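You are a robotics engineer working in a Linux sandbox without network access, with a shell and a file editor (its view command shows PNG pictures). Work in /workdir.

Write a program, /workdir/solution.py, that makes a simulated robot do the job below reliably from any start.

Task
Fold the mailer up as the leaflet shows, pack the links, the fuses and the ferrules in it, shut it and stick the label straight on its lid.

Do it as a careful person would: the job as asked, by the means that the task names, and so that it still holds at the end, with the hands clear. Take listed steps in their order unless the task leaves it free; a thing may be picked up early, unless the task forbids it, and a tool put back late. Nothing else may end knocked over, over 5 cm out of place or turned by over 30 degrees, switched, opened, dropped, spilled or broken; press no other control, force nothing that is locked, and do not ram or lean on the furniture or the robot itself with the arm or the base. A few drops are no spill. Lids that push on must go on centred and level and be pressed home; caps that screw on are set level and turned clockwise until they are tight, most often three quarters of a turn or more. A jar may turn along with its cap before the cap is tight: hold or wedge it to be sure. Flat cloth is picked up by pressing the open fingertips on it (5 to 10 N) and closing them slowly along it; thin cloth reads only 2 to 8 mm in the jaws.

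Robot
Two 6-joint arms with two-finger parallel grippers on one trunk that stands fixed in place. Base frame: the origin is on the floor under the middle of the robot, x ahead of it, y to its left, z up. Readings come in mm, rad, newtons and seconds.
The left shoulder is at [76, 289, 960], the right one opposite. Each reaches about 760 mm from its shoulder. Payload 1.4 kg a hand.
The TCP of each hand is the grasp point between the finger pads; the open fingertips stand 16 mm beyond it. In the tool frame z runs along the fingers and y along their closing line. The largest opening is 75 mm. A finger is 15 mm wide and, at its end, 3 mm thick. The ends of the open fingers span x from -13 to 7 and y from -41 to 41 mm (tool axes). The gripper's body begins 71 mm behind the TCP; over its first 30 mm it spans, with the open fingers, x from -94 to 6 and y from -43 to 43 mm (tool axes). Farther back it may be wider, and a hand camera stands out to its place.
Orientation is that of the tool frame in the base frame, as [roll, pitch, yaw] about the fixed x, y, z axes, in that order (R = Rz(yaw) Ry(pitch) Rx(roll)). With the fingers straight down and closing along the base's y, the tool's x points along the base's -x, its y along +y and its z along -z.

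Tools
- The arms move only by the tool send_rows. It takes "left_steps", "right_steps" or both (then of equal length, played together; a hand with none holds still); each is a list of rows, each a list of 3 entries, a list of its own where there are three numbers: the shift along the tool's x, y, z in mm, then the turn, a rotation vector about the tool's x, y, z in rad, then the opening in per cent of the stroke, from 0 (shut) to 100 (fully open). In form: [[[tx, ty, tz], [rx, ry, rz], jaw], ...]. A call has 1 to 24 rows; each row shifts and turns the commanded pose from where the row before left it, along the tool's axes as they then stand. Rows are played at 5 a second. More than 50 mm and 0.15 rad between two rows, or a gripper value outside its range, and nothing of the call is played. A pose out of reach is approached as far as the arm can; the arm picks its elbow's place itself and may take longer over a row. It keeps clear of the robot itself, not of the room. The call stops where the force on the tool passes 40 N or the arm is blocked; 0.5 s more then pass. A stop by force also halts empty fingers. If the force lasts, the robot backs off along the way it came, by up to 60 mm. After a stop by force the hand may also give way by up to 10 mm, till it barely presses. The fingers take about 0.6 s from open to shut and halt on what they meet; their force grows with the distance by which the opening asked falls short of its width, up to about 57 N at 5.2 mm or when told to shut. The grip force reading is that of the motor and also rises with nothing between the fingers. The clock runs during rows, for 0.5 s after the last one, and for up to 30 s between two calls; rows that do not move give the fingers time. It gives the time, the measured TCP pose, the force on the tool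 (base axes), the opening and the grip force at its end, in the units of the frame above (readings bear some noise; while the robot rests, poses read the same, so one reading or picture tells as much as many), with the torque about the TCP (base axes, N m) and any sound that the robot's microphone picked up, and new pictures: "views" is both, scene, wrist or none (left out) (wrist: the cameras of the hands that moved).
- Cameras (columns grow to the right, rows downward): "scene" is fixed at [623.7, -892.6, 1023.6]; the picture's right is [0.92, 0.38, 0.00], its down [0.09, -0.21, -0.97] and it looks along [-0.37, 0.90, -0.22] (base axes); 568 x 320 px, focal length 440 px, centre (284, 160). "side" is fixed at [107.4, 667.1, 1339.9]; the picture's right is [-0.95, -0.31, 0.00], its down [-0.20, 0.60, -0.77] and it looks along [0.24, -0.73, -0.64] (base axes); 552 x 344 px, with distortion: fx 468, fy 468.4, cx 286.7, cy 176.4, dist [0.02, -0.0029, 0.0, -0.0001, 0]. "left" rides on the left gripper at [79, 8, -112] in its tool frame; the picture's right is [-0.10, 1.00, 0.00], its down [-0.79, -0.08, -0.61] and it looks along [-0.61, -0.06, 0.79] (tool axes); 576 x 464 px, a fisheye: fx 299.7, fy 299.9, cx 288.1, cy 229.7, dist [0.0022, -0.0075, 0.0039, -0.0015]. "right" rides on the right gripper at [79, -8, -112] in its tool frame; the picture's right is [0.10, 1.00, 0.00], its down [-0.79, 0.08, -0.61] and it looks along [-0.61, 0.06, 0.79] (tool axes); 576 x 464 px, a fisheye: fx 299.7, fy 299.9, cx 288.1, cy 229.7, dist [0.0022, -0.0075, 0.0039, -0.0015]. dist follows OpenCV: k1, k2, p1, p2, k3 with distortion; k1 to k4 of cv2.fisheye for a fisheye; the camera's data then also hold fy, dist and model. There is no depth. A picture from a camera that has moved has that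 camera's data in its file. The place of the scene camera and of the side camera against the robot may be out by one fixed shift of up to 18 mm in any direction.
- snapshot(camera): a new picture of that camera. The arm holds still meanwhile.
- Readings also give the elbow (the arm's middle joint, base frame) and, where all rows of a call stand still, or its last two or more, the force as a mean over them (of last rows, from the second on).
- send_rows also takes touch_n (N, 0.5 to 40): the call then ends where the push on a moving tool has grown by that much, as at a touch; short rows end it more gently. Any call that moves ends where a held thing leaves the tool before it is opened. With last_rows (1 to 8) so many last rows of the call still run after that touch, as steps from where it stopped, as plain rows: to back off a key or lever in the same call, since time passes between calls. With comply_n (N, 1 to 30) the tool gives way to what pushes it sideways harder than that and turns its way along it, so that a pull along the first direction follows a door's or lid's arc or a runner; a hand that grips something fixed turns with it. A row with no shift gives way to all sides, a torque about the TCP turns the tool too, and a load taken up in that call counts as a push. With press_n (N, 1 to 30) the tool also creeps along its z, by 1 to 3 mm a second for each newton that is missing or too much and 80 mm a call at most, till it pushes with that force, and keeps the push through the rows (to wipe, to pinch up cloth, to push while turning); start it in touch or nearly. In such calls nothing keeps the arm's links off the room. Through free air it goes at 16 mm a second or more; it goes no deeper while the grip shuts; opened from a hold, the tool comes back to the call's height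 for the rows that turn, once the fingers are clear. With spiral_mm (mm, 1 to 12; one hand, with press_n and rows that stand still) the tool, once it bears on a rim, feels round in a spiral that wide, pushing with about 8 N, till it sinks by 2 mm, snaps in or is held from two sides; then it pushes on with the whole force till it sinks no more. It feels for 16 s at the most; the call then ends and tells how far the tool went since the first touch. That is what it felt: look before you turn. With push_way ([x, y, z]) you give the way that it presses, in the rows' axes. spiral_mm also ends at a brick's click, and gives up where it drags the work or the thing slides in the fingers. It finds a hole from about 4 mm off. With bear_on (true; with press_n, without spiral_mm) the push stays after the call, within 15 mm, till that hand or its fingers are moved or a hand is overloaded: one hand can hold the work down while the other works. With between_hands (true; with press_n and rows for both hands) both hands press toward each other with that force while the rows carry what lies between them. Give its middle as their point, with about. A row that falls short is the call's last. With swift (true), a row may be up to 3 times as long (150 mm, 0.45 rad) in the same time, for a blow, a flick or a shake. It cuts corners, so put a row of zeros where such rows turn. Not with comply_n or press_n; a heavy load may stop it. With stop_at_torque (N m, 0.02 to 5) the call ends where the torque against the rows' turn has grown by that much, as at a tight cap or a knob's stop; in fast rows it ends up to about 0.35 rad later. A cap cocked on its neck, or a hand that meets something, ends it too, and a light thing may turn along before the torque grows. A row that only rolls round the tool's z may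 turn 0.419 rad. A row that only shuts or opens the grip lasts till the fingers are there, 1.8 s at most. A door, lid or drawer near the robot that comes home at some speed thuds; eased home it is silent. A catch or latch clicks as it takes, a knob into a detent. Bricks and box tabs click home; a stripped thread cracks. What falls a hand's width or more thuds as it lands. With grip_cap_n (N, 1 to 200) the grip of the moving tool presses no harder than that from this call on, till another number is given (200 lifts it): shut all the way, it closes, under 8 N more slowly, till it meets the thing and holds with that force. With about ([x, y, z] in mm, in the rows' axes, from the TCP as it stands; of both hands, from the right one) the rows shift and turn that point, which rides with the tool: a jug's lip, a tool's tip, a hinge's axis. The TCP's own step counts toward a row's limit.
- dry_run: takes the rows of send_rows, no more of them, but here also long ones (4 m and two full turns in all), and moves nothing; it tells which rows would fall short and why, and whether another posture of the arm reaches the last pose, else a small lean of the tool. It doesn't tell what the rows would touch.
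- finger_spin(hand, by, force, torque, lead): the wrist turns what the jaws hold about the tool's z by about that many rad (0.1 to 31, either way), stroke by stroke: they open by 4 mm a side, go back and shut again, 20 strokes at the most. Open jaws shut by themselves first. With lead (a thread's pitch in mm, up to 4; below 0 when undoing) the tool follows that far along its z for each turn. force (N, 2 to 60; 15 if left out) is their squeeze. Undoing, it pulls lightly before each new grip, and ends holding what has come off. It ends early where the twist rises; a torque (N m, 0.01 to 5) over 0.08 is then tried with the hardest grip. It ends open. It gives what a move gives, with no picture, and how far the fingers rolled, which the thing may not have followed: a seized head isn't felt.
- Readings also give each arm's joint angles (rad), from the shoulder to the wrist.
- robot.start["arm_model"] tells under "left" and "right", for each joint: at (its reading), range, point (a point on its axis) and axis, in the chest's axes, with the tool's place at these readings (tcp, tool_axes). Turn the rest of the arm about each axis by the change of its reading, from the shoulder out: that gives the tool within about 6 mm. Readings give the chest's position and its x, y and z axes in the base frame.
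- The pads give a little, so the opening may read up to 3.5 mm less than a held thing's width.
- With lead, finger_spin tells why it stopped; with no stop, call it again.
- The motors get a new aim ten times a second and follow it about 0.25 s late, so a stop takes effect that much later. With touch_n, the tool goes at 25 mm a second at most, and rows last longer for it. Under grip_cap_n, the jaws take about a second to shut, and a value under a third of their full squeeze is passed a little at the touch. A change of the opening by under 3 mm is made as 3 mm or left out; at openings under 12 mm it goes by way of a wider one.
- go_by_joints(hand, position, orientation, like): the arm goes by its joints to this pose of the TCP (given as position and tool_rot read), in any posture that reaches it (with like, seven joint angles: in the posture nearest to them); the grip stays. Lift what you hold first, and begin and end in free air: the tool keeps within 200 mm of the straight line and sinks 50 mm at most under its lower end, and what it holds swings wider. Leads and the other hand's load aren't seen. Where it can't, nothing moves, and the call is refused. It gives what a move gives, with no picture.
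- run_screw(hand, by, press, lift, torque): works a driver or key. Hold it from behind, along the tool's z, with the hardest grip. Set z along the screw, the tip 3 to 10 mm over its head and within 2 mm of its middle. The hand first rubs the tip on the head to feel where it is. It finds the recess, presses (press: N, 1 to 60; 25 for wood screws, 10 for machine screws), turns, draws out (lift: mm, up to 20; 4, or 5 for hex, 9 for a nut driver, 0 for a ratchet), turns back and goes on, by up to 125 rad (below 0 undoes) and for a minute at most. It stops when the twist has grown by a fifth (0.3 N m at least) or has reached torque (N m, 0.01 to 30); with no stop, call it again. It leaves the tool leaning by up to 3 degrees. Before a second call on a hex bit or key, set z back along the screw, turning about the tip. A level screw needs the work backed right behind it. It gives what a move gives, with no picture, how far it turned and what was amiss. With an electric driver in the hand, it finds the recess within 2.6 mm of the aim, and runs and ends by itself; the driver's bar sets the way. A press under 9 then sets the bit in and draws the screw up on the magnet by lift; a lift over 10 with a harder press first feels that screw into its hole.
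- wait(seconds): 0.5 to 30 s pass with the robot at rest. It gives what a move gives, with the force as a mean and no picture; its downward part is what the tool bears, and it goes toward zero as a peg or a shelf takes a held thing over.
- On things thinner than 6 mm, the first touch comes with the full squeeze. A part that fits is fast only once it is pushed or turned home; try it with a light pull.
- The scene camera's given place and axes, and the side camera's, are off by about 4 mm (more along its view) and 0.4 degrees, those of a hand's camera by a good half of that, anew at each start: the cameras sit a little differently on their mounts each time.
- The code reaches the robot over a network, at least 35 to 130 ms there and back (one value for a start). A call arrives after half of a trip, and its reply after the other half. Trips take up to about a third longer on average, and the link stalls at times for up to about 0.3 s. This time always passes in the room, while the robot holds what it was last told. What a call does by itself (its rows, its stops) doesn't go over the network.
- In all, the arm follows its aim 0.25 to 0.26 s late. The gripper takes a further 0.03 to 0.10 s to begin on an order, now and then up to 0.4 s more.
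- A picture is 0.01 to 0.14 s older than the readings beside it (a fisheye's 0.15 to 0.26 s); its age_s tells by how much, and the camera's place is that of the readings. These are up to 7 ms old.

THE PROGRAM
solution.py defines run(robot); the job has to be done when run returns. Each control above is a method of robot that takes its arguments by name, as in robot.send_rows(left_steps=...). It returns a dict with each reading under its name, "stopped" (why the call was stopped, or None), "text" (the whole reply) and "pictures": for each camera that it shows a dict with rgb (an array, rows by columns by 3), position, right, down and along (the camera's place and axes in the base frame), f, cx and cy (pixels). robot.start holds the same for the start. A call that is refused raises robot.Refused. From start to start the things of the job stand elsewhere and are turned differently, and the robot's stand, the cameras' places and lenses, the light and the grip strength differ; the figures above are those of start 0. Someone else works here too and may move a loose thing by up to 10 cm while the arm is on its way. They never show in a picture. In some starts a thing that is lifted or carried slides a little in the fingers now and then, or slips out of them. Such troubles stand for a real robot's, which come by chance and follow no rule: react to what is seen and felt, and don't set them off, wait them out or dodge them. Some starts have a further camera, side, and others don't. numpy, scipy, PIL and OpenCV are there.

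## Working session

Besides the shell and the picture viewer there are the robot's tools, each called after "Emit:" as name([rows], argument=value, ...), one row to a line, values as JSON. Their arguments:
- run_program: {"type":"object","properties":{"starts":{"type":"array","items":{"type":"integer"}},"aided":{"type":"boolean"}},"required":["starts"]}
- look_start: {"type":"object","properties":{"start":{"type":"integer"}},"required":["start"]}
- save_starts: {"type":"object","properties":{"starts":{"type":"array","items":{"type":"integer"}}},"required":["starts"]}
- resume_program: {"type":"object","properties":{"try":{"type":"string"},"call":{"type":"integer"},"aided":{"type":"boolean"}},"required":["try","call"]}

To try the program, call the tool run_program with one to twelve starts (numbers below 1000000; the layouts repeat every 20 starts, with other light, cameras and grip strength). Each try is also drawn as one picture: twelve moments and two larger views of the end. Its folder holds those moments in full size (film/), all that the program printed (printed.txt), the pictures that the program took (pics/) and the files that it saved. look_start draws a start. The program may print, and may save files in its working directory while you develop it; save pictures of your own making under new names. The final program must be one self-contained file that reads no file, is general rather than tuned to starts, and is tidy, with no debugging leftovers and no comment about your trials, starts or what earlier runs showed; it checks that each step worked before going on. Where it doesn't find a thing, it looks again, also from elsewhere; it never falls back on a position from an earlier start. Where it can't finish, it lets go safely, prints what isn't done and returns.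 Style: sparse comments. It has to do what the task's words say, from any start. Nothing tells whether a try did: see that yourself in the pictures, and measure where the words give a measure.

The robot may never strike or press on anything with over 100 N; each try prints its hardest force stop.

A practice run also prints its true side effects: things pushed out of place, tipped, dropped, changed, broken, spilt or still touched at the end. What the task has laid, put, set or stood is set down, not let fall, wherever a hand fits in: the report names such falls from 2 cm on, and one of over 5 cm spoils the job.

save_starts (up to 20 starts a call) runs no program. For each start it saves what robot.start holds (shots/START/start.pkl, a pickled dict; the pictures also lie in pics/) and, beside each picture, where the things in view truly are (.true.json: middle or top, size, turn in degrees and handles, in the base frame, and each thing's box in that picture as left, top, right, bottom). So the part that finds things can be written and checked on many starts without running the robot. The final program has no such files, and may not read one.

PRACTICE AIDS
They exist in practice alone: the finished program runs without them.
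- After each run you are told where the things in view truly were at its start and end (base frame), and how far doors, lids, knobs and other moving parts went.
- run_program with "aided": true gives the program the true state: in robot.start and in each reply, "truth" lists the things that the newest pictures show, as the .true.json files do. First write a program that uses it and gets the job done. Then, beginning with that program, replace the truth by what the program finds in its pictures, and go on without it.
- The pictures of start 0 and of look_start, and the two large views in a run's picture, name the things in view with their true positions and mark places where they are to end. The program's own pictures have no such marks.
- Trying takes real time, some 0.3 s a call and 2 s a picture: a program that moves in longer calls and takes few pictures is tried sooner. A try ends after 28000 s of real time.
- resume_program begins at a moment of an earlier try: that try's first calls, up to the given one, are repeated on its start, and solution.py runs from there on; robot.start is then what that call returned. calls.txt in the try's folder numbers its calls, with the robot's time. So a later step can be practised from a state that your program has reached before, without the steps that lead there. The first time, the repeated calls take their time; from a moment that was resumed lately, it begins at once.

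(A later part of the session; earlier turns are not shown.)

View /workdir/v/a.png

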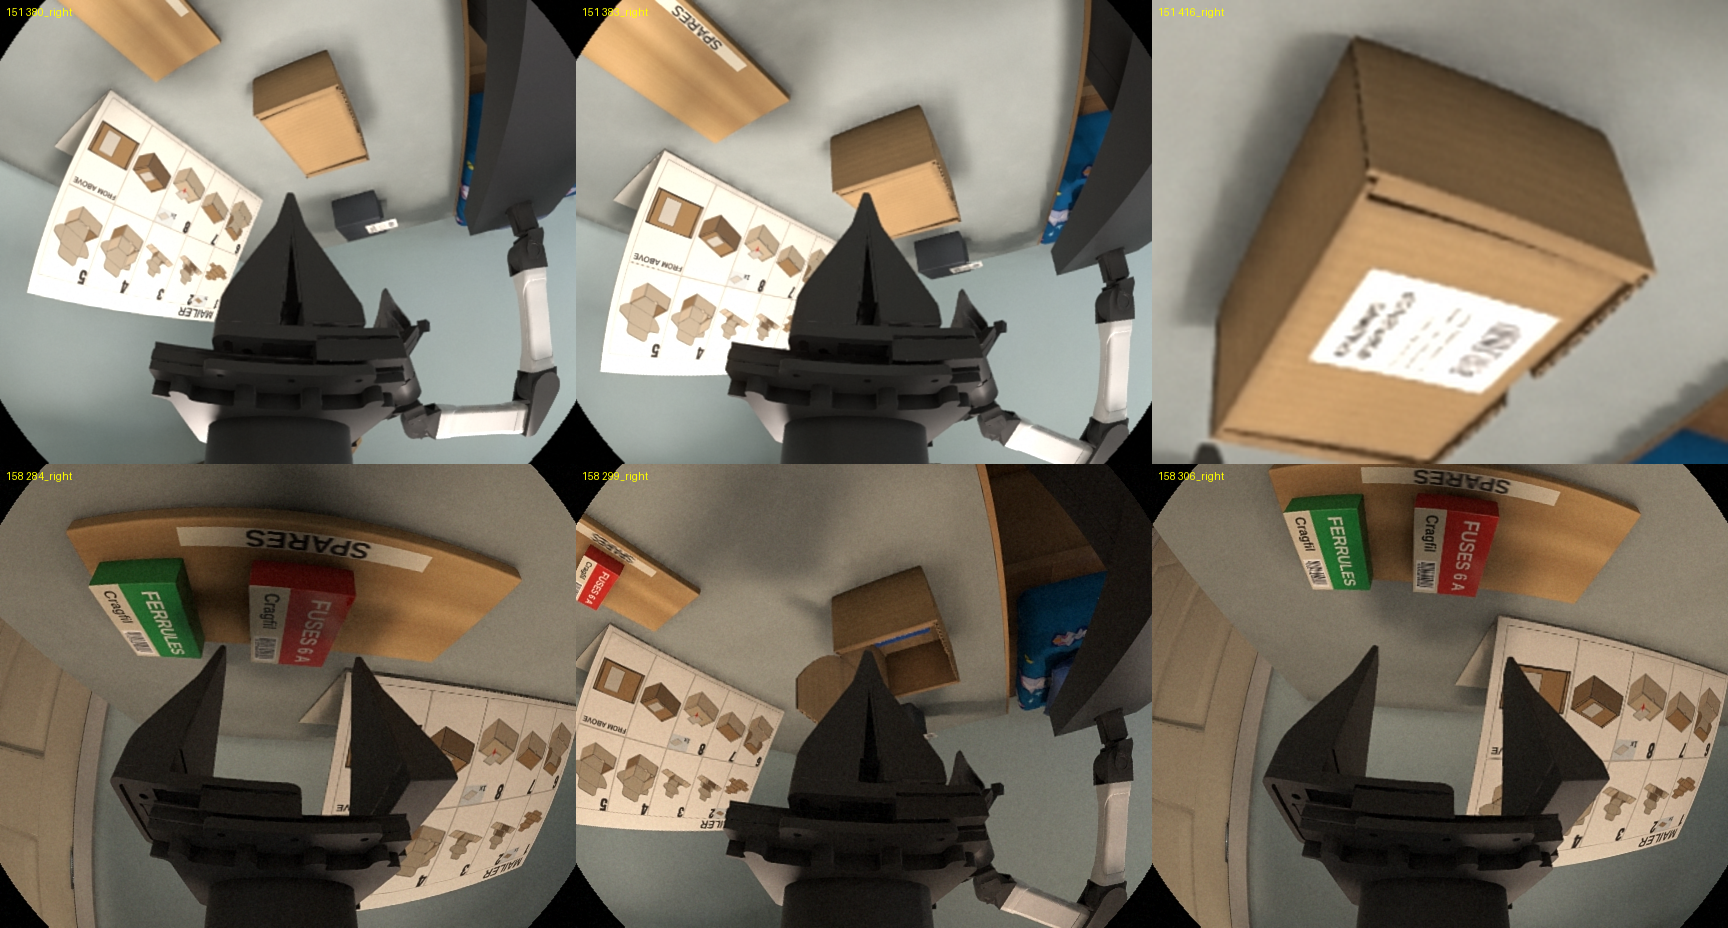

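```bash
cd /workdir && cmp solution.py runs/156_start159/solution.py && cmp solution.py runs/155_start140/solution.py && echo "solution.py is the file tried in both runs"
```

```text
solution.py is the file tried in both runs
```

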